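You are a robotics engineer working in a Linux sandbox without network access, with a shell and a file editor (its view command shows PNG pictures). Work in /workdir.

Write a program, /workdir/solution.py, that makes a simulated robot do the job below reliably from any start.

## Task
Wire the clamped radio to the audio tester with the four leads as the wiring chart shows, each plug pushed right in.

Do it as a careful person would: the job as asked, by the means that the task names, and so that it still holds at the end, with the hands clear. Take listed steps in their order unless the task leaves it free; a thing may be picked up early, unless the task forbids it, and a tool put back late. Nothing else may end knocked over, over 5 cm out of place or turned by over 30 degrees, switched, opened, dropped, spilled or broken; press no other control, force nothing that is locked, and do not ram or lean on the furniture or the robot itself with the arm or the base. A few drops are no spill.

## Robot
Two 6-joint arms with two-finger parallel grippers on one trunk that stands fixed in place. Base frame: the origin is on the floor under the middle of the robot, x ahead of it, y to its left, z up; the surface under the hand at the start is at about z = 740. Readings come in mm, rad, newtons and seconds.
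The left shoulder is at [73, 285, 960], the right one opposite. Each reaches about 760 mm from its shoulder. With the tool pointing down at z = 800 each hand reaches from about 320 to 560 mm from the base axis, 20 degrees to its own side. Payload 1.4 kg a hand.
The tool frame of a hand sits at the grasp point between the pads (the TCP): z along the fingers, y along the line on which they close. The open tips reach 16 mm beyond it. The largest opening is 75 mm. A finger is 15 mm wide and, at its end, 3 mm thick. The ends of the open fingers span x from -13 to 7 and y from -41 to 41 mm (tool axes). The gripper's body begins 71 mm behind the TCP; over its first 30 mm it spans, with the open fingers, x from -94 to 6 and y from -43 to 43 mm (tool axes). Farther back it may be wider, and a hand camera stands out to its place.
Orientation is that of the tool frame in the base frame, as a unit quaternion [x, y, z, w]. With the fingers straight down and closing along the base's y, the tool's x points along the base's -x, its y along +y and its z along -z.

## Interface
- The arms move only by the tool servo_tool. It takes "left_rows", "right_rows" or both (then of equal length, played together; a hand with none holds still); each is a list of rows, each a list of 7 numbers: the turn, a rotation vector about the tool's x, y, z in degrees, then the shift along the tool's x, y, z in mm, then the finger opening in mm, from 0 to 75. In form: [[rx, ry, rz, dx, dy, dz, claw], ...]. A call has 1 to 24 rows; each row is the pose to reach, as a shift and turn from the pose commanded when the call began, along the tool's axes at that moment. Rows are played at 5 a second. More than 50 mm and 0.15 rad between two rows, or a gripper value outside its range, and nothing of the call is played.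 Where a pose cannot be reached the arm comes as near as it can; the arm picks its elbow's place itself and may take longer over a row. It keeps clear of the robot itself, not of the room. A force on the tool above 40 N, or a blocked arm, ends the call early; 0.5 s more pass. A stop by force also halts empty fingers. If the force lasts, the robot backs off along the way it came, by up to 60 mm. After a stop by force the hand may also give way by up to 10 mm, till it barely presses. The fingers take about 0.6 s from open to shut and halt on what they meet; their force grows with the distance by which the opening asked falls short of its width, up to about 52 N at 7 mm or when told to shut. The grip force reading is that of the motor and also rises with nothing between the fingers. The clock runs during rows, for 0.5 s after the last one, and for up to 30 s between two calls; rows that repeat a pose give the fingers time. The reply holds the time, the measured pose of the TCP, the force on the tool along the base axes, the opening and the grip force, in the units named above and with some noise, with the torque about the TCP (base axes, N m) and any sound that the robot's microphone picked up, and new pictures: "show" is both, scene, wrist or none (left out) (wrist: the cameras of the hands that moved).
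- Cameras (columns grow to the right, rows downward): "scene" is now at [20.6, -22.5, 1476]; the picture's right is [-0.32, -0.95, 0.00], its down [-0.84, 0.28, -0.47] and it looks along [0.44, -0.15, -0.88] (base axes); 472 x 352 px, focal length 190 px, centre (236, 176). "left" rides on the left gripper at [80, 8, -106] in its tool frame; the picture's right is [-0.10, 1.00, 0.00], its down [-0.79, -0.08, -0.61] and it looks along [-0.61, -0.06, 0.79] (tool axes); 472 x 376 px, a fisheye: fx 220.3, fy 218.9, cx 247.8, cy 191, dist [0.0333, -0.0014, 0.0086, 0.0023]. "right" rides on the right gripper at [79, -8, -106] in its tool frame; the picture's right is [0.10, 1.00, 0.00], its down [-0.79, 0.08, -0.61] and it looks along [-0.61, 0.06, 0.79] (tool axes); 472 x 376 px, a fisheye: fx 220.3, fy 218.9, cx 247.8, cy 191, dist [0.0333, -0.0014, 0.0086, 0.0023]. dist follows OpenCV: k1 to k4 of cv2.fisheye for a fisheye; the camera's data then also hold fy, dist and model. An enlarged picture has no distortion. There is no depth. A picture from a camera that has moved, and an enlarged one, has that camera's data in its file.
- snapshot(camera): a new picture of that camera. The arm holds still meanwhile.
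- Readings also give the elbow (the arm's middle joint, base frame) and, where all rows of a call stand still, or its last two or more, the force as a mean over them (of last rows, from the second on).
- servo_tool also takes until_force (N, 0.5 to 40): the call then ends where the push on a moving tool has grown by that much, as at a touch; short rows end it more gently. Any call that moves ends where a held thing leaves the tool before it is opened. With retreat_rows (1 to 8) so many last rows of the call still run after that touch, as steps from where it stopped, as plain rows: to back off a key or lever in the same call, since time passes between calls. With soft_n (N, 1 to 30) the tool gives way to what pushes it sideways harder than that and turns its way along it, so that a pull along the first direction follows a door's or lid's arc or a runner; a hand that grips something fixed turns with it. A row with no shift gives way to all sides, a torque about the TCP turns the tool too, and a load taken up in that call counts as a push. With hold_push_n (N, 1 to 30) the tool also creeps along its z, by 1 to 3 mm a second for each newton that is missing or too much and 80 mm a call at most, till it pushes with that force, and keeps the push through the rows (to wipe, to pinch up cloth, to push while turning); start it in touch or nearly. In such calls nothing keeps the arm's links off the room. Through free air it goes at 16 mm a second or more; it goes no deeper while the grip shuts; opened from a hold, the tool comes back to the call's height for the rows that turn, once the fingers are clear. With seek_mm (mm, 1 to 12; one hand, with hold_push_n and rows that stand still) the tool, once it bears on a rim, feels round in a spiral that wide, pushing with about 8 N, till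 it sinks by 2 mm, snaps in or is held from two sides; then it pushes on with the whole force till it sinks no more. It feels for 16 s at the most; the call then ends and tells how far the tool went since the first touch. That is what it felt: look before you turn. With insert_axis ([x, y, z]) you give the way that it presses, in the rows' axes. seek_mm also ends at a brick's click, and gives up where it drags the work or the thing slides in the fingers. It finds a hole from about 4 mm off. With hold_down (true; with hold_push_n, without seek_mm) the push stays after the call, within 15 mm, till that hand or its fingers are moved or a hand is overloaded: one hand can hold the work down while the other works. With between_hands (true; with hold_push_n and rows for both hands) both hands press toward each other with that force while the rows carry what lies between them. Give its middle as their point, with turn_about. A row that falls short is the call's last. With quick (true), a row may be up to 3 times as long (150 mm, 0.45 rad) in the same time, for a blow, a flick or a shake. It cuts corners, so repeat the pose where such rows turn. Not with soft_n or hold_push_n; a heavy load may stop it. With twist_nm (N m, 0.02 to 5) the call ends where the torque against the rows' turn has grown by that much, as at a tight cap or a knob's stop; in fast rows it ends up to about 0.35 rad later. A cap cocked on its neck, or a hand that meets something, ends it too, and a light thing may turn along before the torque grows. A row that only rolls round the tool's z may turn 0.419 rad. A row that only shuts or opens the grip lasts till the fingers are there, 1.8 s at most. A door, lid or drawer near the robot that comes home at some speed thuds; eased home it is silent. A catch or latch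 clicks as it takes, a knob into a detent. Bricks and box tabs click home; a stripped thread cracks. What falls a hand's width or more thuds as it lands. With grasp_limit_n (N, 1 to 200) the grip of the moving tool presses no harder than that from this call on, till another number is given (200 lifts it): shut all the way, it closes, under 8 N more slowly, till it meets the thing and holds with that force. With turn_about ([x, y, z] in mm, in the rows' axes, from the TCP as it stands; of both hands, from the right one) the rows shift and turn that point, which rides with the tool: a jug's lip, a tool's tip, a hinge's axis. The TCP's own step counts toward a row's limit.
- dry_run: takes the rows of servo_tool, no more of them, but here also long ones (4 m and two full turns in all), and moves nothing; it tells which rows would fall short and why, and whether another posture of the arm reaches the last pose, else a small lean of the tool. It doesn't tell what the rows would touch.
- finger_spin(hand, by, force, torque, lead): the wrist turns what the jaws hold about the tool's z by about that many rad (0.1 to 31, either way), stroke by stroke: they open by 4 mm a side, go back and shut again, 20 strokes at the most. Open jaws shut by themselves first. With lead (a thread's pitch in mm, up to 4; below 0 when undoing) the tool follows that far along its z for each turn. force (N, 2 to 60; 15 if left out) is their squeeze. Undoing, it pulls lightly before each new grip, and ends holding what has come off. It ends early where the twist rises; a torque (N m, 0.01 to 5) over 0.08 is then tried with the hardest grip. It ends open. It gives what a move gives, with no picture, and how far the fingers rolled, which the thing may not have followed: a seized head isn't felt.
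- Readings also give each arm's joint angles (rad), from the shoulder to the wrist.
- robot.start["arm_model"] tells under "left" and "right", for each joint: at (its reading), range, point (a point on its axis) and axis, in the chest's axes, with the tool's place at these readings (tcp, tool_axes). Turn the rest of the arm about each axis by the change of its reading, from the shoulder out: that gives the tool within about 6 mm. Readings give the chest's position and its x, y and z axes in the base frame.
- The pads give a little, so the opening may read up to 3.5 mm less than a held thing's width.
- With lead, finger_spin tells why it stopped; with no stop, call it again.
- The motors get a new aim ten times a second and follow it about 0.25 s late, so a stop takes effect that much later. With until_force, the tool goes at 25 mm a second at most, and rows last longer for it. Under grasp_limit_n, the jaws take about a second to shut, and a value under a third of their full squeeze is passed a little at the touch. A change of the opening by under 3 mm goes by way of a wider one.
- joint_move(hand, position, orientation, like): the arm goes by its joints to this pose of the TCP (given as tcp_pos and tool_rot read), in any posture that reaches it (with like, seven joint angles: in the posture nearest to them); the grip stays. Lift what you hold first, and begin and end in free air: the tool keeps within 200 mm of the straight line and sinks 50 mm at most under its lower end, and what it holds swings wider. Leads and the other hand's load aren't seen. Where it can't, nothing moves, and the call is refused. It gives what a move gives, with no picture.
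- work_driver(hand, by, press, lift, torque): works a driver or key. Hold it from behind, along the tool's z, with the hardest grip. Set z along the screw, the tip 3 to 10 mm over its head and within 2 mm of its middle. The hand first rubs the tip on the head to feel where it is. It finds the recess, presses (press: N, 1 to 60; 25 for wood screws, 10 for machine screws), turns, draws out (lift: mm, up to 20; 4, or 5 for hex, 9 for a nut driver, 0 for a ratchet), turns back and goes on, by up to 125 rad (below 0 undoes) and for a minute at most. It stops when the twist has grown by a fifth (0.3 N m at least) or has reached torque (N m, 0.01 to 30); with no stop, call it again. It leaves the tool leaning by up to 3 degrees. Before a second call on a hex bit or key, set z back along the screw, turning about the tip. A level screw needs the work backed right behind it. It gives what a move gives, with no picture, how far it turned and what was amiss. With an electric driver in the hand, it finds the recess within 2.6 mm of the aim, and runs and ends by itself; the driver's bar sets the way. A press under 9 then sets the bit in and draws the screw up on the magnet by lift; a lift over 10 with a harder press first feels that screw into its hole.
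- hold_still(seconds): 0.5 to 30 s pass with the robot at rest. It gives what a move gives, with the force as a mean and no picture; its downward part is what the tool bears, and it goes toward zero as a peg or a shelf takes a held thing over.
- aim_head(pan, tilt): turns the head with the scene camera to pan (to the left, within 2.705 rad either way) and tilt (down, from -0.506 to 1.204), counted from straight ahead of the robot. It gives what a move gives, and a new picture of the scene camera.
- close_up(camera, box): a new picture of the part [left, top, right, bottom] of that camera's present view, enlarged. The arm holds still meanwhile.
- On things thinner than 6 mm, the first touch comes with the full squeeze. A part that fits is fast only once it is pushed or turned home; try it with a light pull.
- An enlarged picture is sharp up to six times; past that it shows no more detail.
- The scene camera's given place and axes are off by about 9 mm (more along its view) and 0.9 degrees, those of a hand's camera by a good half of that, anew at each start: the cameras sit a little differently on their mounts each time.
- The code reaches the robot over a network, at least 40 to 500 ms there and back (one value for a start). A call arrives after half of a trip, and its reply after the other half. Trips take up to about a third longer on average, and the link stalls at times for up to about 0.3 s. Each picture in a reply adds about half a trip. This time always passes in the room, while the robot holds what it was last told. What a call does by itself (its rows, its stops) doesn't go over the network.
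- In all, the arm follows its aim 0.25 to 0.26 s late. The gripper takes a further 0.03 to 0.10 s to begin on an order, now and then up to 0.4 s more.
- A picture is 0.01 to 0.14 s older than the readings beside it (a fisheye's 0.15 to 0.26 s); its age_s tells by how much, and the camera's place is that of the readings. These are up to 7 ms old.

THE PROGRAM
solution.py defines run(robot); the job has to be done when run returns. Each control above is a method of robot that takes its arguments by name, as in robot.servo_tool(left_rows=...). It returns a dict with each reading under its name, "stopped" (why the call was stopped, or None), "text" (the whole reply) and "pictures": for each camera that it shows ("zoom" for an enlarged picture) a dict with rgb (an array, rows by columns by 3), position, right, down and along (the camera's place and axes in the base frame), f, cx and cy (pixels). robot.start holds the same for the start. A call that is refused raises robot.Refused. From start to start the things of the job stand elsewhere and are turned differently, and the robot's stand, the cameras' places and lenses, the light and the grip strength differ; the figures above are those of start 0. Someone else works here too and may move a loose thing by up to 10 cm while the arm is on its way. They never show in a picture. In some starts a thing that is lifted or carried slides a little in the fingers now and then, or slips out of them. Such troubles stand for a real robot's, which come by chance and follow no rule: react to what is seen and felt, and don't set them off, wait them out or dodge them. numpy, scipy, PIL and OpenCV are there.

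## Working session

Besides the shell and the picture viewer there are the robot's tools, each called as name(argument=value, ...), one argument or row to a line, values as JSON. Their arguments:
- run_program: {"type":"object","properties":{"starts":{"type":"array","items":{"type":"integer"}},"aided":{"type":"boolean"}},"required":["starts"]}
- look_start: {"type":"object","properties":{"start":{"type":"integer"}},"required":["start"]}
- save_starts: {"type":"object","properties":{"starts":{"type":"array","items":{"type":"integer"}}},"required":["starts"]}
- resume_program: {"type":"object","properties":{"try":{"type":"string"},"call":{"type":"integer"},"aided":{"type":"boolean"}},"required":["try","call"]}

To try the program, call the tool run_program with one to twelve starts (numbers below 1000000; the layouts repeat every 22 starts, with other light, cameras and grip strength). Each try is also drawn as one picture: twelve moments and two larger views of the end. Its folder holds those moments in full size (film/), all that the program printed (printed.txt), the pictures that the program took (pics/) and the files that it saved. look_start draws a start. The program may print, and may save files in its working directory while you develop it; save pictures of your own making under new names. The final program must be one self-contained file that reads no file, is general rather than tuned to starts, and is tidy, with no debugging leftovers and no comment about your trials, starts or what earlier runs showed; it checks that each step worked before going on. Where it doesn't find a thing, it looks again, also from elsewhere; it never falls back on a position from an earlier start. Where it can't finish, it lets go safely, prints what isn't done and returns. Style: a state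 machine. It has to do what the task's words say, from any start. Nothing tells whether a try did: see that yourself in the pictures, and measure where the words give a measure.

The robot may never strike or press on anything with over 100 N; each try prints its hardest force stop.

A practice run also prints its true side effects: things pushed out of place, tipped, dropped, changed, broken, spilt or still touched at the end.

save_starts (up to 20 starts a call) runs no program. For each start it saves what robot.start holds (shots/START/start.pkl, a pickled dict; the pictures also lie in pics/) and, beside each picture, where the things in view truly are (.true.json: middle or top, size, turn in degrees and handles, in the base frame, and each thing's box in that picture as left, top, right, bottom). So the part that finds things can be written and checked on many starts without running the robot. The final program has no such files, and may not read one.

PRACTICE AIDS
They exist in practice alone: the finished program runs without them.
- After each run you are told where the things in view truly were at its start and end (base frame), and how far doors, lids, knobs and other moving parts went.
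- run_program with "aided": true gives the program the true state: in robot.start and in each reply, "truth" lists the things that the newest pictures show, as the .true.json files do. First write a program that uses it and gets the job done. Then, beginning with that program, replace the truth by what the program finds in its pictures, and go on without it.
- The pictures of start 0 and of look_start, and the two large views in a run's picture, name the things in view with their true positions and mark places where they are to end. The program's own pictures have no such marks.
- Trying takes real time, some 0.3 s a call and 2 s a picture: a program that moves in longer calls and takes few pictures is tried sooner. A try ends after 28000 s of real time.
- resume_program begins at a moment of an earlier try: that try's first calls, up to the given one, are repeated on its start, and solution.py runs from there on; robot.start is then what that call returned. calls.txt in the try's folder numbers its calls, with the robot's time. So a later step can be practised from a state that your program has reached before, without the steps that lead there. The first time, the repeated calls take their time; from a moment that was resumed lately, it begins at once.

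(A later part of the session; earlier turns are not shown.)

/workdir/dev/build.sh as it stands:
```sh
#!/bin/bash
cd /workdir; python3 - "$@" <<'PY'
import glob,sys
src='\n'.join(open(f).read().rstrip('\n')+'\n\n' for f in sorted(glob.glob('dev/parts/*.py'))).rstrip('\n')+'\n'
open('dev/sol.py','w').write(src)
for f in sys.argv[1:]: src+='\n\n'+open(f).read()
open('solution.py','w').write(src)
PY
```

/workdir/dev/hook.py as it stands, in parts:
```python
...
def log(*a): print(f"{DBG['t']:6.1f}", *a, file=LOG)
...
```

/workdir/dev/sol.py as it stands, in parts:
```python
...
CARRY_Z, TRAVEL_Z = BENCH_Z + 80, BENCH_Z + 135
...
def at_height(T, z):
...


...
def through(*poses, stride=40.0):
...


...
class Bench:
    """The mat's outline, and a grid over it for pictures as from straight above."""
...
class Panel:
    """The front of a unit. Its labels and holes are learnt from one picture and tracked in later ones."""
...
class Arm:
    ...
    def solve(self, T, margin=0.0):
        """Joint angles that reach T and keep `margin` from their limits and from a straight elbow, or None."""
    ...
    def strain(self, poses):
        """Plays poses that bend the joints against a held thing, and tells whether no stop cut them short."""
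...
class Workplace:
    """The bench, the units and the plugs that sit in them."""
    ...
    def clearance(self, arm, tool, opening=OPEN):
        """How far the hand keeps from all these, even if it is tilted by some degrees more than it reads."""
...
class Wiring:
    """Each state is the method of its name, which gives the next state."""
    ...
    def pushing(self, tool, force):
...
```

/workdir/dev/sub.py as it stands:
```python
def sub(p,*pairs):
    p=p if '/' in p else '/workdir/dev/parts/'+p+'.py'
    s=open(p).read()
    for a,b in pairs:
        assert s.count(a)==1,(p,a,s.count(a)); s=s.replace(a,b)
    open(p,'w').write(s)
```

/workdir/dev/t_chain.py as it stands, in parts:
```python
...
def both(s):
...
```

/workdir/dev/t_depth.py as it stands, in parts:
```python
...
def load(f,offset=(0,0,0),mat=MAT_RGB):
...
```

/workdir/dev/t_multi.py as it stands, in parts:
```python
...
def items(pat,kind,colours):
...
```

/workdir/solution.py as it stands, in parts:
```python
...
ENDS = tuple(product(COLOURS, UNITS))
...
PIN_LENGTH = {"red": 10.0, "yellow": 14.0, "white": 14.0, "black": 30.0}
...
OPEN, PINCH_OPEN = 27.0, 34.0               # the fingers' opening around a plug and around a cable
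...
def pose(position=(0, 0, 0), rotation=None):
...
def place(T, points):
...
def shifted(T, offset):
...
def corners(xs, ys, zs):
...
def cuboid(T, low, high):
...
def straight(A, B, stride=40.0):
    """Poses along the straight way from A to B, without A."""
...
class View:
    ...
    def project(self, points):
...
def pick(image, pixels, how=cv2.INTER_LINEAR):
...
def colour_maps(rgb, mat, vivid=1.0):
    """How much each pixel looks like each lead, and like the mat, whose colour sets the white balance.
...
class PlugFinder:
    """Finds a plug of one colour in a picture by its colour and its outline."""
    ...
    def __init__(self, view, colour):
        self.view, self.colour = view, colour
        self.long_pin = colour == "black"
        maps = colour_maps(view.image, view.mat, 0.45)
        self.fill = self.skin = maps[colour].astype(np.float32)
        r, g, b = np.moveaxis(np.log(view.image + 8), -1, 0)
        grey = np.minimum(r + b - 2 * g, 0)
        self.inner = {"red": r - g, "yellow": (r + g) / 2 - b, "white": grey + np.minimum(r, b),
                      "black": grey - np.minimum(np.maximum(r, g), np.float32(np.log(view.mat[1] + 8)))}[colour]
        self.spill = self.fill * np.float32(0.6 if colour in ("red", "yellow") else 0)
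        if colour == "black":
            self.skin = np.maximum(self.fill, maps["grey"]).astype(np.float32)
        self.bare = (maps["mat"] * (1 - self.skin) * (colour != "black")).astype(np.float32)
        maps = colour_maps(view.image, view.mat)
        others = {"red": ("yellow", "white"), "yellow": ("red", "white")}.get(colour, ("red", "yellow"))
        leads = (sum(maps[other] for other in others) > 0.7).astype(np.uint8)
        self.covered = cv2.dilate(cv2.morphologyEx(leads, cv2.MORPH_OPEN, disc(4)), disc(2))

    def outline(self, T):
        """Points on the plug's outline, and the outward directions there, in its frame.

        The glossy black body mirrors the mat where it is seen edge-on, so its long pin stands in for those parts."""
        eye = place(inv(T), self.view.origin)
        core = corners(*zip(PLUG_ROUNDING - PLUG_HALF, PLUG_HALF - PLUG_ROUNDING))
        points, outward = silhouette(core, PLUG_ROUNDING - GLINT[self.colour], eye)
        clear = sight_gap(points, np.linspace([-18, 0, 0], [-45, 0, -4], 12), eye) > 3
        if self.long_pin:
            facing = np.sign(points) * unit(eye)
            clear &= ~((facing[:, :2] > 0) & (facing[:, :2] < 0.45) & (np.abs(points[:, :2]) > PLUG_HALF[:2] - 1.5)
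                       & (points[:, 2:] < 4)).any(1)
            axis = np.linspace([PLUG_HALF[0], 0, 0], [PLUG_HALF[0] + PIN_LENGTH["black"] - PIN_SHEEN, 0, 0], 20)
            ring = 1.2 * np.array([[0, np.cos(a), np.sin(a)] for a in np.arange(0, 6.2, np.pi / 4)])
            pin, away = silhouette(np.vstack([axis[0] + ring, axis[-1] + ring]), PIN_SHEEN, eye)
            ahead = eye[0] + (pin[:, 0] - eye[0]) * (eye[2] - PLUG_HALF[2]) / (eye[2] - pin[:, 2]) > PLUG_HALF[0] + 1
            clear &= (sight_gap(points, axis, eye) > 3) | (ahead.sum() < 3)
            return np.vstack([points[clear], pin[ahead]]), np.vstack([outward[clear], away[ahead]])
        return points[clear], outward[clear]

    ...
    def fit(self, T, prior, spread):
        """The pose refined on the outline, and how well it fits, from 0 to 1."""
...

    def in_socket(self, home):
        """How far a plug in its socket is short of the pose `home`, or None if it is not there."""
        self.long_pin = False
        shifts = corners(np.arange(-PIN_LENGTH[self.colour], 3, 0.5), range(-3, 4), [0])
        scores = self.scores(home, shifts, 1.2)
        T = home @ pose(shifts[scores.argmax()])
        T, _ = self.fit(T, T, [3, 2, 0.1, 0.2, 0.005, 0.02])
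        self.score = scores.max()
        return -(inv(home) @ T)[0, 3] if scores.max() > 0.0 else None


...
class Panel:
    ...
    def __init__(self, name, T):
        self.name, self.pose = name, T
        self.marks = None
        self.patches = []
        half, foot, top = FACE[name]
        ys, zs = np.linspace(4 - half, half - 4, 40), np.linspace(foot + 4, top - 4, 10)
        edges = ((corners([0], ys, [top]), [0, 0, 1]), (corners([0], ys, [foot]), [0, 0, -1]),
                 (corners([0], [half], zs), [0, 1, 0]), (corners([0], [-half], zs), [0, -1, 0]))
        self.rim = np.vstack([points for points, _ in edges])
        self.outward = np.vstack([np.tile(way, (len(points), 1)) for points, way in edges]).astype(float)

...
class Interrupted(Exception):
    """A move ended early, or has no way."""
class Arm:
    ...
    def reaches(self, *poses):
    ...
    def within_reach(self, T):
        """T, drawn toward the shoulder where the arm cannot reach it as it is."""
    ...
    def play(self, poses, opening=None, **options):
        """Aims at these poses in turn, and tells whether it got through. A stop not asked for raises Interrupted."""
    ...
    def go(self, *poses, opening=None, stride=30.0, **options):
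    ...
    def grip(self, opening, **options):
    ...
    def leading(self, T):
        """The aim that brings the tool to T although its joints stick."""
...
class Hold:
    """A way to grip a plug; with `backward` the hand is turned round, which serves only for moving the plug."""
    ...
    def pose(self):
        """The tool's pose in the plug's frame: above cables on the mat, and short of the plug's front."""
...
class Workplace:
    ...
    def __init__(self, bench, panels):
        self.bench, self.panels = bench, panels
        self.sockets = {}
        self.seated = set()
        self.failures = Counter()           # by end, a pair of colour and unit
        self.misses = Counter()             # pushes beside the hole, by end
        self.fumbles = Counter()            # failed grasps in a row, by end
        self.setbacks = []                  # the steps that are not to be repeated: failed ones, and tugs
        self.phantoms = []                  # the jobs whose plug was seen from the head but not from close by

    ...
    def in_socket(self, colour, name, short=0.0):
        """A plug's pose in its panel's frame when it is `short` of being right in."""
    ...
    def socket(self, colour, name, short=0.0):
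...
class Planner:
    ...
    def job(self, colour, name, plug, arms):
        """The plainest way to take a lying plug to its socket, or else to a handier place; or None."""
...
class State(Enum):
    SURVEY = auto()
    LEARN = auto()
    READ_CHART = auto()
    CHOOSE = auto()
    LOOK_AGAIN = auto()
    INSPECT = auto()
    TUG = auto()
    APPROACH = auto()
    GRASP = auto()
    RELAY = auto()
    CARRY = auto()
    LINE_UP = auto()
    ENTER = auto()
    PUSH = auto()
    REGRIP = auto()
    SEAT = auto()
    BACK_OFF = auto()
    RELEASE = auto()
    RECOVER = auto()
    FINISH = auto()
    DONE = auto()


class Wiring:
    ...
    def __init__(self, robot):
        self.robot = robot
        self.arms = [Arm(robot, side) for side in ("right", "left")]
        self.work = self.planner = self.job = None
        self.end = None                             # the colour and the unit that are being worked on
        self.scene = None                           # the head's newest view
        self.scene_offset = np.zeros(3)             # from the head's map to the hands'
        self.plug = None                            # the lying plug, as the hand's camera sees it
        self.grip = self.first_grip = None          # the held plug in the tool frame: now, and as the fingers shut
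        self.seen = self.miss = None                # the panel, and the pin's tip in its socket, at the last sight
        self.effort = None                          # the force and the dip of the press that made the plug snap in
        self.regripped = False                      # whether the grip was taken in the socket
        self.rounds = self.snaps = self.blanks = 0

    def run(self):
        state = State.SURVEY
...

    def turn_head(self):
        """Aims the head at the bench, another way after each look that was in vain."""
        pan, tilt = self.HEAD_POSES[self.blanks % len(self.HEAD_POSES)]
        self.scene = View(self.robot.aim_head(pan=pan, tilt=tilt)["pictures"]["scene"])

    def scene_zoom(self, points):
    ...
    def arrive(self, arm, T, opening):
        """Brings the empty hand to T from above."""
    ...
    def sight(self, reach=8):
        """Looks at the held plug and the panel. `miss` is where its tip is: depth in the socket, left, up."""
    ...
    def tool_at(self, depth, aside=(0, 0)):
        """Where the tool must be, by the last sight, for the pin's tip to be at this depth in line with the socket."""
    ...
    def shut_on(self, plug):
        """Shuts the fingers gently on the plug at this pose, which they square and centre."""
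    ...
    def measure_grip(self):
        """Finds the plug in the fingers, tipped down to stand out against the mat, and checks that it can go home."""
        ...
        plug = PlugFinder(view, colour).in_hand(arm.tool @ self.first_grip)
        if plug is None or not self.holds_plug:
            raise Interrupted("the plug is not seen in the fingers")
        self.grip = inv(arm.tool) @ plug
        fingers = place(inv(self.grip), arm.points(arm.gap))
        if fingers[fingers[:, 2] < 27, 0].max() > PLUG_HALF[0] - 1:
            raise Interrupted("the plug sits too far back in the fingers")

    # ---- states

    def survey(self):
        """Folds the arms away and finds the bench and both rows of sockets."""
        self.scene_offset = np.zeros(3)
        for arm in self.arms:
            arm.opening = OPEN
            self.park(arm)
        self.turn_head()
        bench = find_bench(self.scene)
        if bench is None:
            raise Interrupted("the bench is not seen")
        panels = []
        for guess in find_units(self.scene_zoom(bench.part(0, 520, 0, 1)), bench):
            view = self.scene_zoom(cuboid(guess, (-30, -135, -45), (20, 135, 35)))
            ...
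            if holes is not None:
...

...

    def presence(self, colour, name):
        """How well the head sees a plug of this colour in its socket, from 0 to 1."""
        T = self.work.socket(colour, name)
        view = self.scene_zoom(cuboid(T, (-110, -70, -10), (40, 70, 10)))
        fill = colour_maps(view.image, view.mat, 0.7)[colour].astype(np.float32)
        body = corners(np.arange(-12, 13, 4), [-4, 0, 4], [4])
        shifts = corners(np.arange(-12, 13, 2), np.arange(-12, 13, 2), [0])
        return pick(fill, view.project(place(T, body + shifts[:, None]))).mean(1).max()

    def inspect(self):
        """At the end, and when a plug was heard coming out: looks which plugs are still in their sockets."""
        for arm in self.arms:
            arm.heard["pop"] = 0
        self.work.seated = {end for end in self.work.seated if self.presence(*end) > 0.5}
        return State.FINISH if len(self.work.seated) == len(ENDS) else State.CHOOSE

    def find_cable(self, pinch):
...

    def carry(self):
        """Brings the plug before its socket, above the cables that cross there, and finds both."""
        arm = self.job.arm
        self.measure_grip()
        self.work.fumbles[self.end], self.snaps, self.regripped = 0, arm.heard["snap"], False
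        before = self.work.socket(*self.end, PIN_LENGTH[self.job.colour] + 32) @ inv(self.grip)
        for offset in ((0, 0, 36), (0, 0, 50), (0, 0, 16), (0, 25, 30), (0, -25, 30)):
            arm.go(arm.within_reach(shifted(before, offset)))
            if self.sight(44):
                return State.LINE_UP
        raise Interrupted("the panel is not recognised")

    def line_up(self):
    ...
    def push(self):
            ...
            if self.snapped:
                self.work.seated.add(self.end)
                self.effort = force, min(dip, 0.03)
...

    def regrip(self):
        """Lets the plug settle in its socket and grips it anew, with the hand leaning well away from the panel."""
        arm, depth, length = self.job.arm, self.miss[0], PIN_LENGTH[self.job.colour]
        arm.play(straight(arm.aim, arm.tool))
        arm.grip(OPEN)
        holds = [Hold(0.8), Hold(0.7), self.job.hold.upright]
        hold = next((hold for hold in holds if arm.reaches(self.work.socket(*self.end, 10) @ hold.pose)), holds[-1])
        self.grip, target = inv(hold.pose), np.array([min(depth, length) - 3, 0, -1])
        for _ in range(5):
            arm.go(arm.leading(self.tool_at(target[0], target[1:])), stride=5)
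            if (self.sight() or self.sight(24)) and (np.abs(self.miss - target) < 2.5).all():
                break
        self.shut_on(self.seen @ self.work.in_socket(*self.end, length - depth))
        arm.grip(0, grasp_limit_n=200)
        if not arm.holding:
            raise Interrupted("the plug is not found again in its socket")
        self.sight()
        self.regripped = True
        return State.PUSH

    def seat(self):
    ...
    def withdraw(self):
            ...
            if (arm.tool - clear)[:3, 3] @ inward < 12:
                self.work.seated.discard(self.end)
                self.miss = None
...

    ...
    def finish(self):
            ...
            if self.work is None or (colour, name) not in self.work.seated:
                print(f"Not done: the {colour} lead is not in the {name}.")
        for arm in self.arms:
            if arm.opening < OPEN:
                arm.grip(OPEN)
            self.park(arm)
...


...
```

```bash
cd /workdir; python3 - <<'E'
import sys; sys.path.insert(0,'dev')
from sub import sub
sub('40_plug',
('''    def in_socket(self, home):
        """How far a plug in its socket is short of the pose `home`, or None if it is not there."""
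        self.long_pin = False
        shifts = corners(np.arange(-PIN_LENGTH[self.colour], 3, 0.5), range(-3, 4), [0])
        scores = self.scores(home, shifts, 1.2)
        T = home @ pose(shifts[scores.argmax()])
        T, _ = self.fit(T, T, [3, 2, 0.1, 0.2, 0.005, 0.02])
        self.score = scores.max()
        return -(inv(home) @ T)[0, 3] if scores.max() > 0.0 else None
''','''    def shortfall(self, home):
        """How far a plug in its socket is short of the pose `home`, or None if it is not there."""
        self.shows_pin = False
        shifts = corners(np.arange(-PIN_LENGTH[self.colour], 1.1, 0.5), range(-3, 4), [0])
        scores = self.scores(home, shifts, 1.2)
        if scores.max() < 0.55:
            return None
        T = home @ pose(shifts[scores.argmax()])
        return -(inv(home) @ self.fit(T, T, [3, 2, 0.1, 0.2, 0.005, 0.02])[0])[0, 3]
'''),
('self.long_pin = colour == "black"','self.shows_pin = colour == "black"'),
('if self.long_pin:','if self.shows_pin:'))
sub('45_panel',
('''        self.name, self.pose = name, T
''','''        self.name, self.pose = name, T
        self.surveyed = T                   # the pose as the head saw it
'''))
sub('60_plan',
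('''        self.seated = set()
''','''        self.seated = {}                    # by end, a pair of colour and unit: the job that put it into its socket
        self.shortfalls = {}                # by end: how far it is from being right in
        self.retakes = Counter()            # returns to a seated plug, by end
'''),
('''        self.failures = Counter()           # by end, a pair of colour and unit
''','''        self.failures = Counter()           # by end
'''))
sub('70_machine',
('''    INSPECT = auto()
''','''    INSPECT = auto()
    RETAKE = auto()
'''),
('''        self.rounds = self.snaps = self.blanks = 0
''','''        self.rounds = self.snaps = self.blanks = 0
        self.survey_gaze = 0                        # how the head was turned for the survey
'''),
('''    def turn_head(self):
        """Aims the head at the bench, another way after each look that was in vain."""
        pan, tilt = self.HEAD_POSES[self.blanks % len(self.HEAD_POSES)]
''','''    def turn_head(self, gaze):
        pan, tilt = self.HEAD_POSES[gaze % len(self.HEAD_POSES)]
'''),
('''        self.turn_head()
        bench = find_bench''','''        self.survey_gaze = self.blanks
        self.turn_head(self.survey_gaze)
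        bench = find_bench'''),
('''        self.turn_head()
        return State.CHOOSE''','''        self.turn_head(self.blanks)
        return State.CHOOSE'''),
('''    def presence(self, colour, name):
        """How well the head sees a plug of this colour in its socket, from 0 to 1."""
        T = self.work.socket(colour, name)
        view = self.scene_zoom(cuboid(T, (-110, -70, -10), (40, 70, 10)))
        fill = colour_maps(view.image, view.mat, 0.7)[colour].astype(np.float32)
        body = corners(np.arange(-12, 13, 4), [-4, 0, 4], [4])
        shifts = corners(np.arange(-12, 13, 2), np.arange(-12, 13, 2), [0])
        return pick(fill, view.project(place(T, body + shifts[:, None]))).mean(1).max()

    def inspect(self):
        """At the end, and when a plug was heard coming out: looks which plugs are still in their sockets."""
        for arm in self.arms:
            arm.heard["pop"] = 0
        self.work.seated = {end for end in self.work.seated if self.presence(*end) > 0.5}
        return State.FINISH if len(self.work.seated) == len(ENDS) else State.CHOOSE
''','''    def shortfall(self, colour, name):
        """How far the head sees a plug short of being right in, or None if it is not in its socket."""
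        home = shifted(self.work.panels[name].surveyed, self.scene_offset) @ self.work.in_socket(colour, name)
        return PlugFinder(self.scene_zoom(cuboid(home, (-110, -70, -10), (40, 70, 10))), colour).shortfall(home)

    def inspect(self):
        """At the end, and when a plug was heard coming out: looks whether each plug is still right in its socket."""
        work = self.work
        for arm in self.arms:
            arm.heard["pop"] = 0
        self.turn_head(self.survey_gaze)
        found = {end: self.shortfall(*end) for end in work.seated}
        work.seated = {end: job for end, job in work.seated.items() if found[end] is not None}
        work.shortfalls = {end: found[end] for end in work.seated if found[end] > 1.4 + 0.3 * work.retakes[end]}
        self.end = next((end for end in work.shortfalls if work.retakes[end] < 3), None)
        if self.end is not None:
            return State.RETAKE
        return State.FINISH if len(work.seated) == len(ENDS) else State.CHOOSE

    def retake(self):
        """Grips a plug that is not right in where it sits, to press it home; harder after the first time."""
        self.job, self.miss = self.work.seated[self.end], None
        arm, depth = self.job.arm, PIN_LENGTH[self.job.colour] - self.work.shortfalls.pop(self.end)
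        self.effort = 28 if self.work.retakes[self.end] else 25, 0.02
        self.work.retakes[self.end] += 1
        self.grip, self.seen = inv(self.socket_hold.pose), self.work.panels[self.job.unit].pose
        self.arrive(arm, arm.within_reach(self.tool_at(-32, (0, 45))), OPEN)
        self.find_panel()
        arm.go(self.tool_at(depth - 8, (0, 24)), stride=10)
        if not self.sight() and not self.sight(24):
            raise Interrupted("the panel was lost from view")
        self.grip_in_socket(depth)
        return State.SEAT
'''),
('''    def carry(self):
        """Brings the plug before its socket, above the cables that cross there, and finds both."""
        arm = self.job.arm
        self.measure_grip()
        self.work.fumbles[self.end], self.snaps, self.regripped = 0, arm.heard["snap"], False
        before = self.work.socket(*self.end, PIN_LENGTH[self.job.colour] + 32) @ inv(self.grip)
        for offset in ((0, 0, 36), (0, 0, 50), (0, 0, 16), (0, 25, 30), (0, -25, 30)):
            arm.go(arm.within_reach(shifted(before, offset)))
            if self.sight(44):
                return State.LINE_UP
        raise Interrupted("the panel is not recognised")
''','''    def carry(self):
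        """Brings the plug before its socket and finds both."""
        self.measure_grip()
        self.work.fumbles[self.end], self.snaps, self.regripped = 0, self.job.arm.heard["snap"], False
        self.find_panel()
        return State.LINE_UP
'''),
('''    # ---- states
''','''    def find_panel(self):
        """Brings the hand before the socket, above the cables that cross there, and sights the panel."""
        arm = self.job.arm
        before = self.work.socket(*self.end, PIN_LENGTH[self.job.colour] + 32) @ inv(self.grip)
        for offset in ((0, 0, 36), (0, 0, 50), (0, 0, 16), (0, 25, 30), (0, -25, 30)):
            arm.go(arm.within_reach(shifted(before, offset)))
            if self.sight(44):
                return
        raise Interrupted("the panel is not recognised")

    @property
    def socket_hold(self):
        """The hold for a plug in its socket, with the hand leaning as far from the panel as the arm allows."""
        holds, plug = [Hold(0.8), Hold(0.7), self.job.hold.upright], self.work.socket(*self.end, 10)
        return next((hold for hold in holds if self.job.arm.reaches(plug @ hold.pose)), holds[-1])

    def grip_in_socket(self, depth):
        """Brings the open fingers round a plug that is this deep in its socket, and shuts them."""
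        arm, length = self.job.arm, PIN_LENGTH[self.job.colour]
        self.grip, target = inv(self.socket_hold.pose), np.array([min(depth, length) - 3, 0, -1])
        for _ in range(5):
            arm.go(arm.leading(self.tool_at(target[0], target[1:])), stride=5)
            if (self.sight() or self.sight(24)) and (np.abs(self.miss - target) < 2.5).all():
                break
        self.shut_on(self.seen @ self.work.in_socket(*self.end, length - depth))
        arm.grip(0, grasp_limit_n=200)
        if not arm.holding:
            raise Interrupted("the plug is not found again in its socket")
        self.sight()
        self.regripped = True

    # ---- states
'''),
('''        """Lets the plug settle in its socket and grips it anew, with the hand leaning well away from the panel."""
        arm, depth, length = self.job.arm, self.miss[0], PIN_LENGTH[self.job.colour]
        arm.play(straight(arm.aim, arm.tool))
        arm.grip(OPEN)
        holds = [Hold(0.8), Hold(0.7), self.job.hold.upright]
        hold = next((hold for hold in holds if arm.reaches(self.work.socket(*self.end, 10) @ hold.pose)), holds[-1])
        self.grip, target = inv(hold.pose), np.array([min(depth, length) - 3, 0, -1])
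        for _ in range(5):
            arm.go(arm.leading(self.tool_at(target[0], target[1:])), stride=5)
            if (self.sight() or self.sight(24)) and (np.abs(self.miss - target) < 2.5).all():
                break
        self.shut_on(self.seen @ self.work.in_socket(*self.end, length - depth))
        arm.grip(0, grasp_limit_n=200)
        if not arm.holding:
            raise Interrupted("the plug is not found again in its socket")
        self.sight()
        self.regripped = True
        return State.PUSH
''','''        """Lets the plug settle in its socket and grips it anew."""
        arm = self.job.arm
        arm.play(straight(arm.aim, arm.tool))
        arm.grip(OPEN)
        self.grip_in_socket(self.miss[0])
        return State.PUSH
'''),
('self.work.seated.add(self.end)','self.work.seated[self.end] = self.job'),
('self.work.seated.discard(self.end)','self.work.seated.pop(self.end, None)'),
('''                print(f"Not done: the {colour} lead is not in the {name}.")
''','''                print(f"Not done: the {colour} lead is not in the {name}.")
            elif (colour, name) in self.work.shortfalls:
                print(f"Not done: the {colour} plug is not right in at the {name}.")
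'''))
E
sed -i "s/^_wrap(Wiring, 'presence'.*/_wrap(Wiring, 'shortfall', lambda self, r, c, n: log('  shortfall', c, n, r if r is None else round(float(r), 2), _true(c, self.work.socket(c, n)[:3, 3])))/" dev/hook.py
bash dev/build.sh; awk 'length>120' solution.py; python3 -m pyflakes solution.py 2>&1 | head; ls dev; cat dev/mkexp* | head -60
```

```text
python3.13: No module named pyflakes
__pycache__
base.py
brief.sh
build.sh
draw.py
exp_pinch.py
gt.py
hook.py
lastz.py
mkexp.py
parts
parts_018
parts_019
parts_020
parts_021
parts_023
parts_024
parts_025
parts_029
parts_030
parts_031
parts_034
parts_050
parts_051
parts_052
parts_052b
picz.py
sheet.py
show.py
sol.py
sol_020.py
sub.py
sv.py
t_bench.py
t_bias.py
t_black.py
t_cap.py
t_cast.py
t_chain.py
t_chain2.py
t_depth.py
t_depth2.py
t_depth3.py
t_depth4.py
t_depth5.py
t_depth6.py
t_depth7.py
t_detent.py
t_fing.py
t_gt.py
t_hand.py
t_hand2.py
t_jam.py
t_lag.py
t_lay2.py
t_lay22.py
t_moves.py
t_multi.py
t_one.py
t_over.py
t_pinch.py
t_pitch.py
t_plan2.py
t_route.py
t_route2.py
t_seat.py
t_sock.py
t_spare.py
t_still.py
t_sway.py
t_tips.py
t_trace.py
t_track.py
t_tug.py
t_units.py
t_why.py
top.py
vis.py
"""usage: mkexp.py RUN START SIGHT_BEFORE_ENTER side body.py : resume experiment from just after ENTER's move"""
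import sys, pickle, base64, zlib, glob, subprocess, numpy as np
run, start, n, side, body = sys.argv[1:6]
d = f'/workdir/runs/{run}/dbg'
st = pickle.load(open(f'/workdir/shots/{start}/start.pkl', 'rb'))
st = {k: v for k, v in st.items() if k != 'truth'}
s = pickle.load(open(f'{d}/{int(n):03d}_sight.pkl', 'rb')); s.pop('hidden')
lay = pickle.load(open(max(f for f in glob.glob(d + '/*_layout.pkl') if int(f.split('/')[-1][:3]) < int(n)), 'rb'))
offs = [np.array(l.split('offset')[1].strip(' []\n').split(), float) for l in open(f'/workdir/runs/{run}/log.txt') if '] offset [' in l]
data = dict(start=st, sight=s, panels=pickle.load(open(d + '/panels.pkl', 'rb')), sockets=lay['sockets'], seated=lay['seated'], bench=lay['layout']['bench'], offset=offs[side == 'left'], side=side)
blob = base64.b64encode(zlib.compress(pickle.dumps(data))).decode()
subprocess.run(['bash', 'dev/build.sh', 'dev/hook.py'])
open('solution.py', 'a').write(f'''
import base64, zlib
DATA = pickle.loads(zlib.decompress(base64.b64decode("{blob}")))
def restore(robot):
    R = _Robot(robot); now = R.start; R.start = DATA['start']; W = DBG['W'] = Wiring(R); s = DATA['sight']
    panels = {{}}
    for k, v in DATA['panels'].items(): panels[k] = Panel(k, v['pose']); panels[k].__dict__.update(v)
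    W.work = Workplace(Bench(*DATA['bench']), panels); W.work.sockets = DATA['sockets']; W.work.seated = DATA['seated']
    arm = W.arms[DATA['side'] == 'left']; arm.camera_offset = DATA['offset']
    from types import SimpleNamespace
    W.job = SimpleNamespace(arm=arm, colour=s['colour'], unit=s['name'], hold=Hold(0.6)); W.end = (s['colour'], s['name'])
    W.seen, W.grip, W.first_grip = s['T'], s['grip'], s['grip']
    arm.tool = s['tool']; arm.joints = arm.solve(arm.tool)
    aim = arm.leading(W.tool_at(max(4, PIN_LENGTH[s['colour']] - 16), W.aside)); arm.aim = W.pushing(aim, 3.5); arm.opening = 0.0
    for a in W.arms: a._read(now)
    arm.unsure = False
    return W, arm
''' + open(body).read())
print(len(blob))
```

```bash
cd /workdir; python3 - <<'E'
import sys; sys.path.insert(0,'dev')
from sub import sub
sub('70_machine',('self.work.shortfalls.pop(self.end)','self.work.shortfalls[self.end]'))
E
cat > dev/exp_retake.py <<'E'
PULLED = []
_short = Wiring.shortfall
def shortfall(self, c, n):
    r = _short(self, c, n)
    fake = r is not None and r < 1.4 and (c, n) not in PULLED and len(self.work.seated) == 8 and self.work.retakes[c, n] == 0
    return 1.45 if fake else r
Wiring.shortfall = shortfall
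_seat = Wiring.seat
def seat(self):
    if self.work.retakes[self.end] and self.end not in PULLED:
        PULLED.append(self.end)
        if len(PULLED) % 2 == 0:
            return _seat(self)
        self.work.retakes[self.end] = 0; log('PULL')
        arm, d0 = self.job.arm, self.miss[0]
        for force in (5, 7, 9, 11, 13, 15, 17, 19, 22):
            here = arm.tool; top = self.pushing(here, -force)
            arm.strain(through(arm.aim, here, top, here, stride=48))
            self.sight(); log('  pulled with', force)
            if d0 - self.miss[0] > 2: break
        return State.RELEASE
    return _seat(self)
Wiring.seat = seat
E
bash dev/build.sh dev/hook.py dev/exp_retake.py; python3 -c "import ast;ast.parse(open('solution.py').read())"
cat > dev/t_retake.py <<'E'
import sys,pickle,glob
sys.path.insert(0,'/workdir/dev')
from sol import *
from types import SimpleNamespace as NS
seen=set()
for run in sorted(glob.glob('/workdir/runs/05[01]_*')):
    P=pickle.load(open(run+'/dbg/panels.pkl','rb')); key=round(P['radio']['pose'][0,3]/25)
    lay=pickle.load(open(sorted(glob.glob(run+'/dbg/*_layout.pkl'))[0],'rb'))
    st=pickle.load(open(sorted(glob.glob('/workdir/shots/*/start.pkl'))[0],'rb'))
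    W=Wiring(NS(start=st)); W.work=Workplace(Bench(*lay['layout']['bench']),{k:Panel(k,v['pose']) for k,v in P.items()}); W.work.sockets=lay['sockets']
    if key in seen: continue
    seen.add(key); print(run,P['radio']['pose'][:3,3])
    for end in ENDS:
        row=[]
        for arm in W.arms:
            W.end=end; W.job=NS(arm=arm,colour=end[0],unit=end[1],hold=Hold(0.55)); h=W.socket_hold; W.grip=inv(h.pose); W.seen=W.work.panels[end[1]].pose
            T=W.tool_at(-32,(0,45))
            row.append((arm.side,h.lean,arm.reaches(W.tool_at(10)),arm.solve(T) is not None,arm.solve(at_height(T,TRAVEL_Z)) is not None,round(W.work.clearance(arm,T))))
        print(end,row)
E
python3 dev/t_retake.py
```

```text
/workdir/runs/050_start329 [492.99052901 -46.30134032 786.        ]
('red', 'radio') [('right', 0.8, True, True, True, 52), ('left', 0.8, True, True, True, 52)]
('red', 'tester') [('right', 0.8, True, True, True, 57), ('left', 0.55, False, False, False, 57)]
('yellow', 'radio') [('right', 0.8, True, True, True, 56), ('left', 0.8, True, True, True, 56)]
('yellow', 'tester') [('right', 0.8, True, True, True, 61), ('left', 0.55, False, False, False, 60)]
('white', 'radio') [('right', 0.8, True, True, True, 56), ('left', 0.8, True, True, True, 56)]
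('white', 'tester') [('right', 0.8, True, True, True, 61), ('left', 0.55, False, False, False, 60)]
('black', 'radio') [('right', 0.8, True, True, True, 52), ('left', 0.8, True, True, True, 54)]
('black', 'tester') [('right', 0.8, True, True, True, 57), ('left', 0.55, False, False, False, 71)]
/workdir/runs/050_start332 [447.04288623  -5.61134438 786.        ]
('red', 'radio') [('right', 0.8, True, True, True, 25), ('left', 0.8, True, True, True, 26)]
('red', 'tester') [('right', 0.8, True, True, True, 29), ('left', 0.55, False, False, False, 43)]
('yellow', 'radio') [('right', 0.8, True, True, True, 23), ('left', 0.8, True, True, True, 24)]
('yellow', 'tester') [('right', 0.8, True, True, True, 26), ('left', 0.55, False, False, False, 39)]
('white', 'radio') [('right', 0.8, True, True, True, 22), ('left', 0.8, True, True, True, 23)]
('white', 'tester') [('right', 0.8, True, True, True, 25), ('left', 0.55, False, False, False, 38)]
('black', 'radio') [('right', 0.8, True, True, True, 6), ('left', 0.8, True, True, True, 7)]
('black', 'tester') [('right', 0.8, True, True, True, 10), ('left', 0.55, False, False, False, 24)]
```

```bash
cd /workdir; python3 - <<'E'
import sys; sys.path.insert(0,'dev')
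from sub import sub
sub('70_machine',
('''    def find_panel(self):
        """Brings the hand before the socket, above the cables that cross there, and sights the panel."""
        arm = self.job.arm
        before = self.work.socket(*self.end, PIN_LENGTH[self.job.colour] + 32) @ inv(self.grip)
''','''    def find_panel(self, short):
        """Brings the hand so far short of home, above the cables that cross there, and sights the panel."""
        arm, before = self.job.arm, self.work.socket(*self.end, short) @ inv(self.grip)
'''),
('''        self.find_panel()
        return State.LINE_UP''','''        self.find_panel(PIN_LENGTH[self.job.colour] + 32)
        return State.LINE_UP'''),
('''        self.arrive(arm, arm.within_reach(self.tool_at(-32, (0, 45))), OPEN)
        self.find_panel()
''','''        self.arrive(arm, arm.within_reach(shifted(self.work.socket(*self.end, 34) @ inv(self.grip), [0, 0, 45])), OPEN)
        self.find_panel(34)
'''))
E
bash dev/build.sh dev/hook.py dev/exp_retake.py; awk 'length>120' dev/sol.py; cat dev/brief.sh
```

```text
#!/bin/bash
# one line per job
for d in /workdir/runs/$1*; do echo "== $(basename $d)"; python3 - $d/log.txt <<'PY'
import sys,re
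out=''
for l in open(sys.argv[1]):
    t=l[:6].strip(); b=l[7:].strip()
    if 'JOB' in b: out+='\n'+t+' '+re.sub(r' cost [\d.-]+| true.*','',b).replace('JOB ','')+' |'
    elif ' bench ' in b: out+='b' if 'NONE' not in b else 'B'
    elif ' hand ' in b[:14]: out+=' h' if 'NONE' not in b else ' H'
    elif 'miss' in b: out+='.'
    elif 'sight NONE' in b: out+='?'
    elif b in('ENTER','PUSH','BACK_OFF','RELEASE','RELAY','REGRIP','SEAT'): out+={'REGRIP':'G','SEAT':'S','ENTER':'E','PUSH':'P','BACK_OFF':'<','RELEASE':' OK','RELAY':' laid'}[b]
    elif b.startswith('heard'): out+='*' if 'snap' in b else '('+b+')'
    elif b.startswith('!!'): out+=' !!'+b[3:70].replace('Interrupted ','')
    elif b.startswith('gap') and abs(float(b[4:])-14.1)>0.6: out+=' '+b
    elif b.startswith('shut') and abs(float(b.split()[1])-14.7)>1: out+=' '+b
    elif b.startswith('replanned'): out+=' '+b+' '
    elif b.startswith('presence'): out+=' '+b.split()[1][0]+b.split()[3]
    elif b.startswith('stopped') and 'as much as' not in b: out+=' [stop]'
    elif b=='sway': out+='~'
    elif b.startswith('note'): out+=' [note]'
    elif b.startswith('END') or 'HOOK' in b or 'Error' in l or b.startswith('LOST'): out+='\n'+t+' '+b
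print(out.strip())
PY
done
```

run_program(
  starts=[374,376,380,385],
  aided=true,
)

```text
start 374: the program ran to its end; ended at 931 s after 746 calls; force stops 0; side effects: none; picture: runs/053_start374/film.png
truly, at the start (base frame, mm): black lead middle [378.0, 121.0, 742.0]; black plug middle [531.0, 155.0, 747.0], turned -63.0 degrees; black plug middle [558.0, 101.0, 747.0], turned -63.0 degrees; red lead middle [271.0, -294.0, 743.0]; red plug middle [245.0, -41.0, 747.0], turned 6.0 degrees; red plug middle [296.0, -548.0, 747.0], turned -175.0 degrees; yellow lead middle [312.0, -227.0, 743.0]; yellow plug middle [330.0, -17.0, 747.0], turned -20.0 degrees; yellow plug middle [317.0, -441.0, 747.0], turned 178.0 degrees; white lead middle [298.0, -240.0, 745.0]; white plug middle [364.0, -83.0, 747.0], turned -12.0 degrees; white plug middle [256.0, -405.0, 747.0], turned 179.0 degrees; top tool cabinet drawer middle [557.0, 650.0, 872.0], slid to 0.0 (shut 0.0, open 375.0); second tool cabinet drawer middle [557.0, 650.0, 779.0], slid to 0.0 (shut 0.0, open 375.0)
truly, at the end (base frame, mm): black lead middle [327.0, -202.0, 764.0]; black plug middle [444.0, -39.0, 786.0], turned -90.0 degrees; black plug middle [447.0, -373.0, 786.0], turned -90.0 degrees; red lead middle [331.0, -152.0, 764.0]; red plug middle [437.0, 3.0, 786.0], turned -89.0 degrees; red plug middle [437.0, -289.0, 786.0], turned -91.0 degrees; yellow lead middle [337.0, -219.0, 759.0]; yellow plug middle [439.0, -123.0, 786.0], turned -90.0 degrees; yellow plug middle [439.0, -331.0, 786.0], turned -90.0 degrees; white lead middle [355.0, -161.0, 767.0]; white plug middle [439.0, -81.0, 785.0], turned -90.0 degrees; white plug middle [439.0, -247.0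, 786.0], turned -90.0 degrees
truly, parts that move: top tool cabinet drawer slides from 0 (shut) to 375 (open) mm: 0 at the start, 0 to 0 on the way, 0 at the end; second tool cabinet drawer slides from 0 (shut) to 375 (open) mm: 0 at the start, 0 to 0 on the way, 0 at the end

start 376: the program ran to its end; ended at 1309 s after 944 calls; force stops 1, the hardest at 48 N; side effects: none; picture: runs/053_start376/film.png
truly, at the start (base frame, mm): black lead middle [365.0, 266.0, 737.0]; black plug middle [538.0, 225.0, 747.0], turned -114.0 degrees; black plug middle [514.0, 170.0, 747.0], turned -113.0 degrees; red lead middle [284.0, -184.0, 743.0]; red plug middle [264.0, 69.0, 747.0], turned 4.0 degrees; red plug middle [303.0, -438.0, 747.0], turned -176.0 degrees; yellow lead middle [379.0, -231.0, 743.0]; yellow plug middle [336.0, -18.0, 747.0], turned 11.0 degrees; yellow plug middle [417.0, -444.0, 747.0], turned -176.0 degrees; white lead middle [398.0, -205.0, 744.0]; white plug middle [411.0, -33.0, 747.0], turned 0.0 degrees; white plug middle [361.0, -372.0, 747.0], turned 164.0 degrees
truly, at the end (base frame, mm): black lead middle [333.0, -131.0, 764.0]; black plug middle [447.0, -323.0, 786.0], turned -90.0 degrees; black plug middle [447.0, 11.0, 786.0], turned -90.0 degrees; red lead middle [329.0, -104.0, 758.0]; red plug middle [437.0, 53.0, 786.0], turned -90.0 degrees; red plug middle [437.0, -239.0, 786.0], turned -90.0 degrees; yellow lead middle [352.0, -191.0, 764.0]; yellow plug middle [439.0, -73.0, 786.0], turned -90.0 degrees; yellow plug middle [439.0, -281.0, 786.0], turned -90.0 degrees; white lead middle [358.0, -131.0, 783.0]; white plug middle [439.0, -31.0, 786.0], turned -90.0 degrees; white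 plug middle [439.0, -197.0, 786.0], turned -90.0 degrees
CARRY: the plug sits too far back in the fingers
TUG: no cable is between the fingers
CARRY: stopped in row 11 (right hand): the force on the tool passed its limit at 48 N (the readings are from after the stop); the commanded pose is now the measured one

start 380: the program ran to its end; ended at 1067 s after 756 calls; force stops 0; side effects: none; picture: runs/053_start380/film.png
truly, at the start (base frame, mm): black lead middle [397.0, 163.0, 742.0]; black plug middle [549.0, 191.0, 747.0], turned -63.0 degrees; black plug middle [576.0, 138.0, 747.0], turned -63.0 degrees; red lead middle [431.0, -196.0, 743.0]; red plug middle [419.0, 59.0, 747.0], turned 3.0 degrees; red plug middle [444.0, -450.0, 747.0], turned -177.0 degrees; yellow lead middle [361.0, -264.0, 743.0]; yellow plug middle [321.0, -51.0, 747.0], turned 11.0 degrees; yellow plug middle [401.0, -478.0, 747.0], turned -169.0 degrees; white lead middle [350.0, -109.0, 743.0]; white plug middle [315.0, 60.0, 747.0], turned 12.0 degrees; white plug middle [385.0, -277.0, 747.0], turned -168.0 degrees; top tool cabinet drawer middle [557.0, 700.0, 872.0], slid to 0.0 (shut 0.0, open 375.0); wiring chart middle [736.0, -235.0, 913.0], turned -97.0 degrees; second tool cabinet drawer middle [557.0, 700.0, 779.0], slid to 0.0 (shut 0.0, open 375.0)
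truly, at the end (base frame, mm): black lead middle [331.0, -157.0, 765.0]; black plug middle [447.0, 11.0, 786.0], turned -90.0 degrees; black plug middle [447.0, -323.0, 786.0], turned -90.0 degrees; red lead middle [328.0, -105.0, 756.0]; red plug middle [437.0, 53.0, 786.0], turned -90.0 degrees; red plug middle [437.0, -239.0, 786.0], turned -90.0 degrees; yellow lead middle [339.0, -174.0, 757.0]; yellow plug middle [439.0, -73.0, 786.0], turned -90.0 degrees; yellow plug middle [439.0, -281.0, 786.0], turned -90.0 degrees; white lead middle [356.0, -109.0, 766.0]; white plug middle [439.0, -31.0, 786.0], turned -90.0 degrees; white plug middle [439.0, -197.0, 786.0], turned -90.0 degrees
truly, parts that move: top tool cabinet drawer slides from 0 (shut) to 375 (open) mm: 0 at the start, 0 to 0 on the way, 0 at the end; second tool cabinet drawer slides from 0 (shut) to 375 (open) mm: 0 at the start, 0 to 0 on the way, 0 at the end

start 385: the program ran to its end; ended at 1305 s after 770 calls; force stops 0; side effects: none; picture: runs/053_start385/film.png
truly, at the start (base frame, mm): black lead middle [562.0, 55.0, 742.0]; black plug middle [732.0, 41.0, 747.0], turned -93.0 degrees; red lead middle [355.0, -281.0, 743.0]; red plug middle [309.0, -30.0, 747.0], turned 10.0 degrees; red plug middle [400.0, -532.0, 747.0], turned -170.0 degrees; yellow lead middle [454.0, -290.0, 743.0]; yellow plug middle [464.0, -74.0, 747.0], turned -3.0 degrees; yellow plug middle [444.0, -507.0, 747.0], turned 177.0 degrees; white lead middle [418.0, -264.0, 743.0]; white plug middle [425.0, -92.0, 747.0], turned -2.0 degrees; white plug middle [411.0, -436.0, 747.0], turned 178.0 degrees; top tool cabinet drawer middle [607.0, 600.0, 872.0], slid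 to 0.0 (shut 0.0, open 375.0); second tool cabinet drawer middle [607.0, 600.0, 779.0], slid to 0.0 (shut 0.0, open 375.0)
truly, at the end (base frame, mm): black lead middle [380.0, -248.0, 766.0]; black plug middle [497.0, -89.0, 786.0], turned -90.0 degrees; black plug middle [497.0, -423.0, 786.0], turned -90.0 degrees; red lead middle [379.0, -209.0, 757.0]; red plug middle [486.0, -47.0, 785.0], turned -90.0 degrees; red plug middle [487.0, -339.0, 785.0], turned -90.0 degrees; yellow lead middle [388.0, -274.0, 759.0]; yellow plug middle [489.0, -173.0, 786.0], turned -90.0 degrees; yellow plug middle [489.0, -381.0, 786.0], turned -90.0 degrees; white lead middle [405.0, -210.0, 767.0]; white plug middle [489.0, -131.0, 786.0], turned -90.0 degrees; white plug middle [489.0, -297.0, 786.0], turned -90.0 degrees
truly, parts that move: top tool cabinet drawer slides from 0 (shut) to 375 (open) mm: 0 at the start, 0 to 0 on the way, 0 at the end; second tool cabinet drawer slides from 0 (shut) to 375 (open) mm: 0 at the start, 0 to 0 on the way, 0 at the end
```

```bash
cd /workdir; sed -i "s/elif b.startswith('presence'): out+=' '+b.split()\[1\]\[0\]+b.split()\[3\]/elif b.startswith('shortfall'): out+=' '+b.split()[1][0]+b.split()[2][0]+b.split()[3]\n    elif b=='INSPECT': out+='\\\\n'+t+' INSPECT'\n    elif b in('RETAKE','PULL'): out+=' '+b\n    elif b.startswith('pulled'): out+=b.split()[-1]/" dev/brief.sh; bash dev/brief.sh 053 | grep -v "^[0-9.]* \[" | cut -c1-200
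```

```text
== 053_start374
537.9 INSPECT wr0.47 wt0.13 yr0.41 yt0.53 rt0.19 rr0.02 br-0.32 bt-0.22 RETAKE.... PULL.5.7.9.11.13~.15.17 OK
577.1 INSPECT wr8.52 wt0.11 yr0.39 yt0.45 rt0.17 rr0.06 br-0.28 bt-0.22 RETAKE.....S. OK
605.1 INSPECT wr0.58 wt0.15 yr0.39 yt0.47 rt0.18 rr0.07 br-0.31 bt-0.2 RETAKE....S. OK
634.3 INSPECT wr0.58 wt0.12 yr0.38 yt0.42 rt0.16 rr0.03 br-0.36 bt-0.23 RETAKE.... PULL.5.7.9.11.13.15 OK
669.8 INSPECT wr0.59 wt0.15 yr2.06 yt0.47 rt0.18 rr0.03 br-0.28 bt-0.26 RETAKE~....S. OK
699.5 INSPECT wr0.59 wt0.14 yr0.09 yt0.49 rt0.21 rr0.04 br-0.27 bt-0.23 RETAKE......S... OK
738.3 INSPECT wr0.58 wt0.09 yr0.09 yt0.34 rt0.18 rr0.06 br-0.28 bt-0.35 RETAKE..... PULL.5.7.9.11~~~.13 OK
781.3 INSPECT wr0.6 wt0.09 yr0.09 yt0.43 rt2.69 rr0.03 br-0.35 bt-0.28 RETAKE....S. OK
808.9 INSPECT wr0.6 wt0.15 yr-1.57 yt0.42 rt-0.22 rr0.07 br-0.31 bt-0.29 RETAKE....S. OK
836.5 INSPECT wr0.58 wt0.14 yr-1.44 yt0.47 rt-0.17 rr-0.26 br-0.3 bt-0.23 RETAKE...~~~..~~~. PULL~~~.5.7.9.11.13.15 OK
901.6 INSPECT wr0.58 wt0.1 yr0.05 yt0.46 rt-0.14 rr-0.3 br0.97 bt-0.28 RETAKE.....S. OK
929.1 INSPECT wr0.59 wt0.16 yr0.06 yt0.43 rt-0.15 rr-0.3 br1.11 bt-0.39
930.2 END seated 8 rounds 21 calls 746 pics 355 real 1384 cpu 182
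== 053_start376
808.1 INSPECT wt0.09 wr2.0 yt0.05 yr0.25 rt0.0 rr-0.39 br-0.61 bt-0.82 RETAKE.... PULL.5.7.9.11.13.15 OK
845.2 INSPECT wt2.12 wr1.91 yt0.11 yr0.27 rt0.01 rr-0.36 br-0.56 bt-0.78 RETAKE.....S. OK
874.4 INSPECT wt-0.02 wr2.04 yt0.03 yr0.32 rt0.01 rr-0.43 br-0.56 bt-0.79 RETAKE.....S. OK
905.4 INSPECT wt-0.03 wr-0.09 yt0.06 yr0.34 rt-0.03 rr-0.4 br-0.55 bt-0.75 RETAKE.... PULL.5.7.9.11.13.15 OK
944.3 INSPECT wt0.0 wr-0.16 yt4.55 yr0.27 rt-0.0 rr-0.35 br-0.58 bt-0.76 RETAKE....S. OK
972.9 INSPECT wt0.01 wr-0.16 yt-0.6 yr0.27 rt-0.02 rr-0.39 br-0.54 bt-0.62 RETAKE....S. OK
1002.8 INSPECT wt-0.01 wr-0.11 yt-0.23 yr-0.14 rt-0.0 rr-0.32 br-0.53 bt-0.67 RETAKE.... PULL.5.7.9.11.13(heard pop).15 OK
1039.7 INSPECT wt0.0 wr-0.09 yt-0.53 yr-0.12 rtNone rr-0.32 br-0.54 bt-0.62 RETAKE....S. OK
1119.8 INSPECT wt-0.0 wr-0.13 yt-0.26 yr-0.11 rr-0.44 br-0.56 bt-0.65 rt-0.63 RETAKE~~~...~~~. PULL~~~.5.7~~~.9~~~.11~.13~~~.15 OK
1209.8 INSPECT wt0.04 wr-0.11 yt-0.42 yr-0.13 rr-0.43 br2.72 bt-0.6 rt-0.56 RETAKE~.~~~..~~~...~~~.S~~~. OK
1277.4 INSPECT wt0.02 wr-0.12 yt-0.32 yr-0.15 rr-0.43 br-0.78 bt-0.66 rt-0.62 RETAKE....S. OK
1306.0 INSPECT wt0.03 wr-0.13 yt-0.35 yr-0.11 rr-0.39 br-0.73 bt-0.68 rt-0.55
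1307.1 END seated 8 rounds 31 calls 944 pics 427 real 2025 cpu 263
== 053_start380
610.7 INSPECT wt0.32 yr0.3 yt0.27 wr0.29 rr-0.27 rt-0.27 br-0.35 bt-0.22 RETAKE.... shut 13.6 55.5. PULL.5.7.9.11.13.15 OK
653.7 INSPECT wt3.54 yr0.3 yt0.13 wr0.31 rr-0.3 rt-0.25 br-0.37 bt-0.23 RETAKE....S. OK
684.0 INSPECT wt0.2 yr0.28 yt0.19 wr0.3 rr-0.28 rt-0.25 br-0.4 bt-0.22 RETAKE....S. OK
715.5 INSPECT wt0.16 yr-0.11 yt0.23 wr0.29 rr-0.27 rt-0.26 br-0.33 bt-0.22 RETAKE.... PULL.5.7.9.11 OK
752.1 INSPECT wt0.12 yr-0.09 yt7.02 wr0.28 rr-0.29 rt-0.3 br-0.36 bt-0.23 RETAKE....S. OK
783.7 INSPECT wt0.15 yr-0.07 yt0.05 wr0.28 rr-0.31 rt-0.29 br-0.35 bt-0.24 RETAKE... shut 13.6 60.5.S. OK
816.0 INSPECT wt0.1 yr-0.04 yt0.0 wr0.0 rr-0.29 rt-0.24 br-0.33 bt-0.23 RETAKE...... PULL.5.7.9.11.13.15(heard pop).17 OK
865.5 INSPECT wt0.15 yr-0.07 yt-0.09 wr0.04 rrNone rt-0.26 br-0.39 bt-0.22 RETAKE....S. OK
948.9 INSPECT wt0.15 yr-0.05 yt-0.04 wr0.02 rt-0.27 br-0.42 bt-0.26 rr0.02 RETAKE~.~... PULL.5.7.9.11.13~.15.17 OK
999.1 INSPECT wt0.14 yr-0.07 yt-0.05 wr-0.01 rt-0.26 br1.44 bt-0.22 rr0.03 RETAKE....S. OK
1030.5 INSPECT wt0.14 yr-0.06 yt-0.03 wr-0.0 rt-0.3 br-0.43 bt-0.21 rr0.01 RETAKE....S. OK
1062.5 INSPECT wt0.16 yr-0.07 yt-0.04 wr-0.0 rt-0.24 br-0.4 bt-0.41 rr0.0
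1063.7 END seated 8 rounds 23 calls 756 pics 353 real 1545 cpu 203
== 053_start385
761.8 INSPECT yr0.34 yt0.32 wr0.59 wt0.26 rt0.53 rr0.73 br-0.34 bt0.11 RETAKE.... PULL.5.7.9.11.13.15 OK
813.2 INSPECT yr3.06 yt0.28 wr0.61 wt0.29 rt0.53 rr0.77 br-0.37 bt0.11 RETAKE....S~. OK
853.3 INSPECT yr-0.02 yt0.28 wr0.59 wt0.23 rt0.62 rr0.74 br-0.31 bt0.12 RETAKE.~...S. OK
893.5 INSPECT yr-0.01 yt-0.07 wr0.59 wt0.23 rt0.5 rr0.69 br-0.28 bt0.12 RETAKE.... PULL.5~.7.9.11.13.15 OK
946.3 INSPECT yr0.02 yt-0.08 wr2.77 wt0.26 rt0.52 rr0.7 br-0.29 bt0.1 RETAKE...~.S. OK
986.7 INSPECT yr-0.01 yt0.03 wr0.07 wt0.23 rt0.52 rr0.75 br-0.32 bt0.14 RETAKE....S... OK
1035.2 INSPECT yr0.07 yt-0.02 wr0.11 wt0.56 rt0.54 rr0.74 br-0.34 bt0.13 RETAKE.... PULL.5.7.9.11.13 OK
1083.2 INSPECT yr0.05 yt0.07 wr0.12 wt0.47 rt2.61 rr0.77 br-0.26 bt0.09 RETAKE....S. OK
1122.0 INSPECT yr0.07 yt0.07 wr0.11 wt0.58 rt0.46 rr0.76 br-0.34 bt0.1 RETAKE....S. OK
1161.4 INSPECT yr0.05 yt-0.19 wr0.07 wt0.59 rt0.4 rr0.68 br-0.38 bt0.11 RETAKE...~.. PULL.5.7~.9.11.13~.15 OK
1222.0 INSPECT yr0.0 yt-0.17 wr0.1 wt0.64 rt0.4 rr0.67 br1.73 bt0.11 RETAKE....S. OK
1261.1 INSPECT yr0.01 yt-0.04 wr0.03 wt0.57 rt0.34 rr0.66 br-0.42 bt0.1 RETAKE....S. OK
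1298.5 INSPECT yr0.04 yt-0.14 wr0.11 wt0.56 rt0.44 rr0.68 br-0.35 bt0.05
1299.9 END seated 8 rounds 24 calls 770 pics 361 real 1725 cpu 218
```

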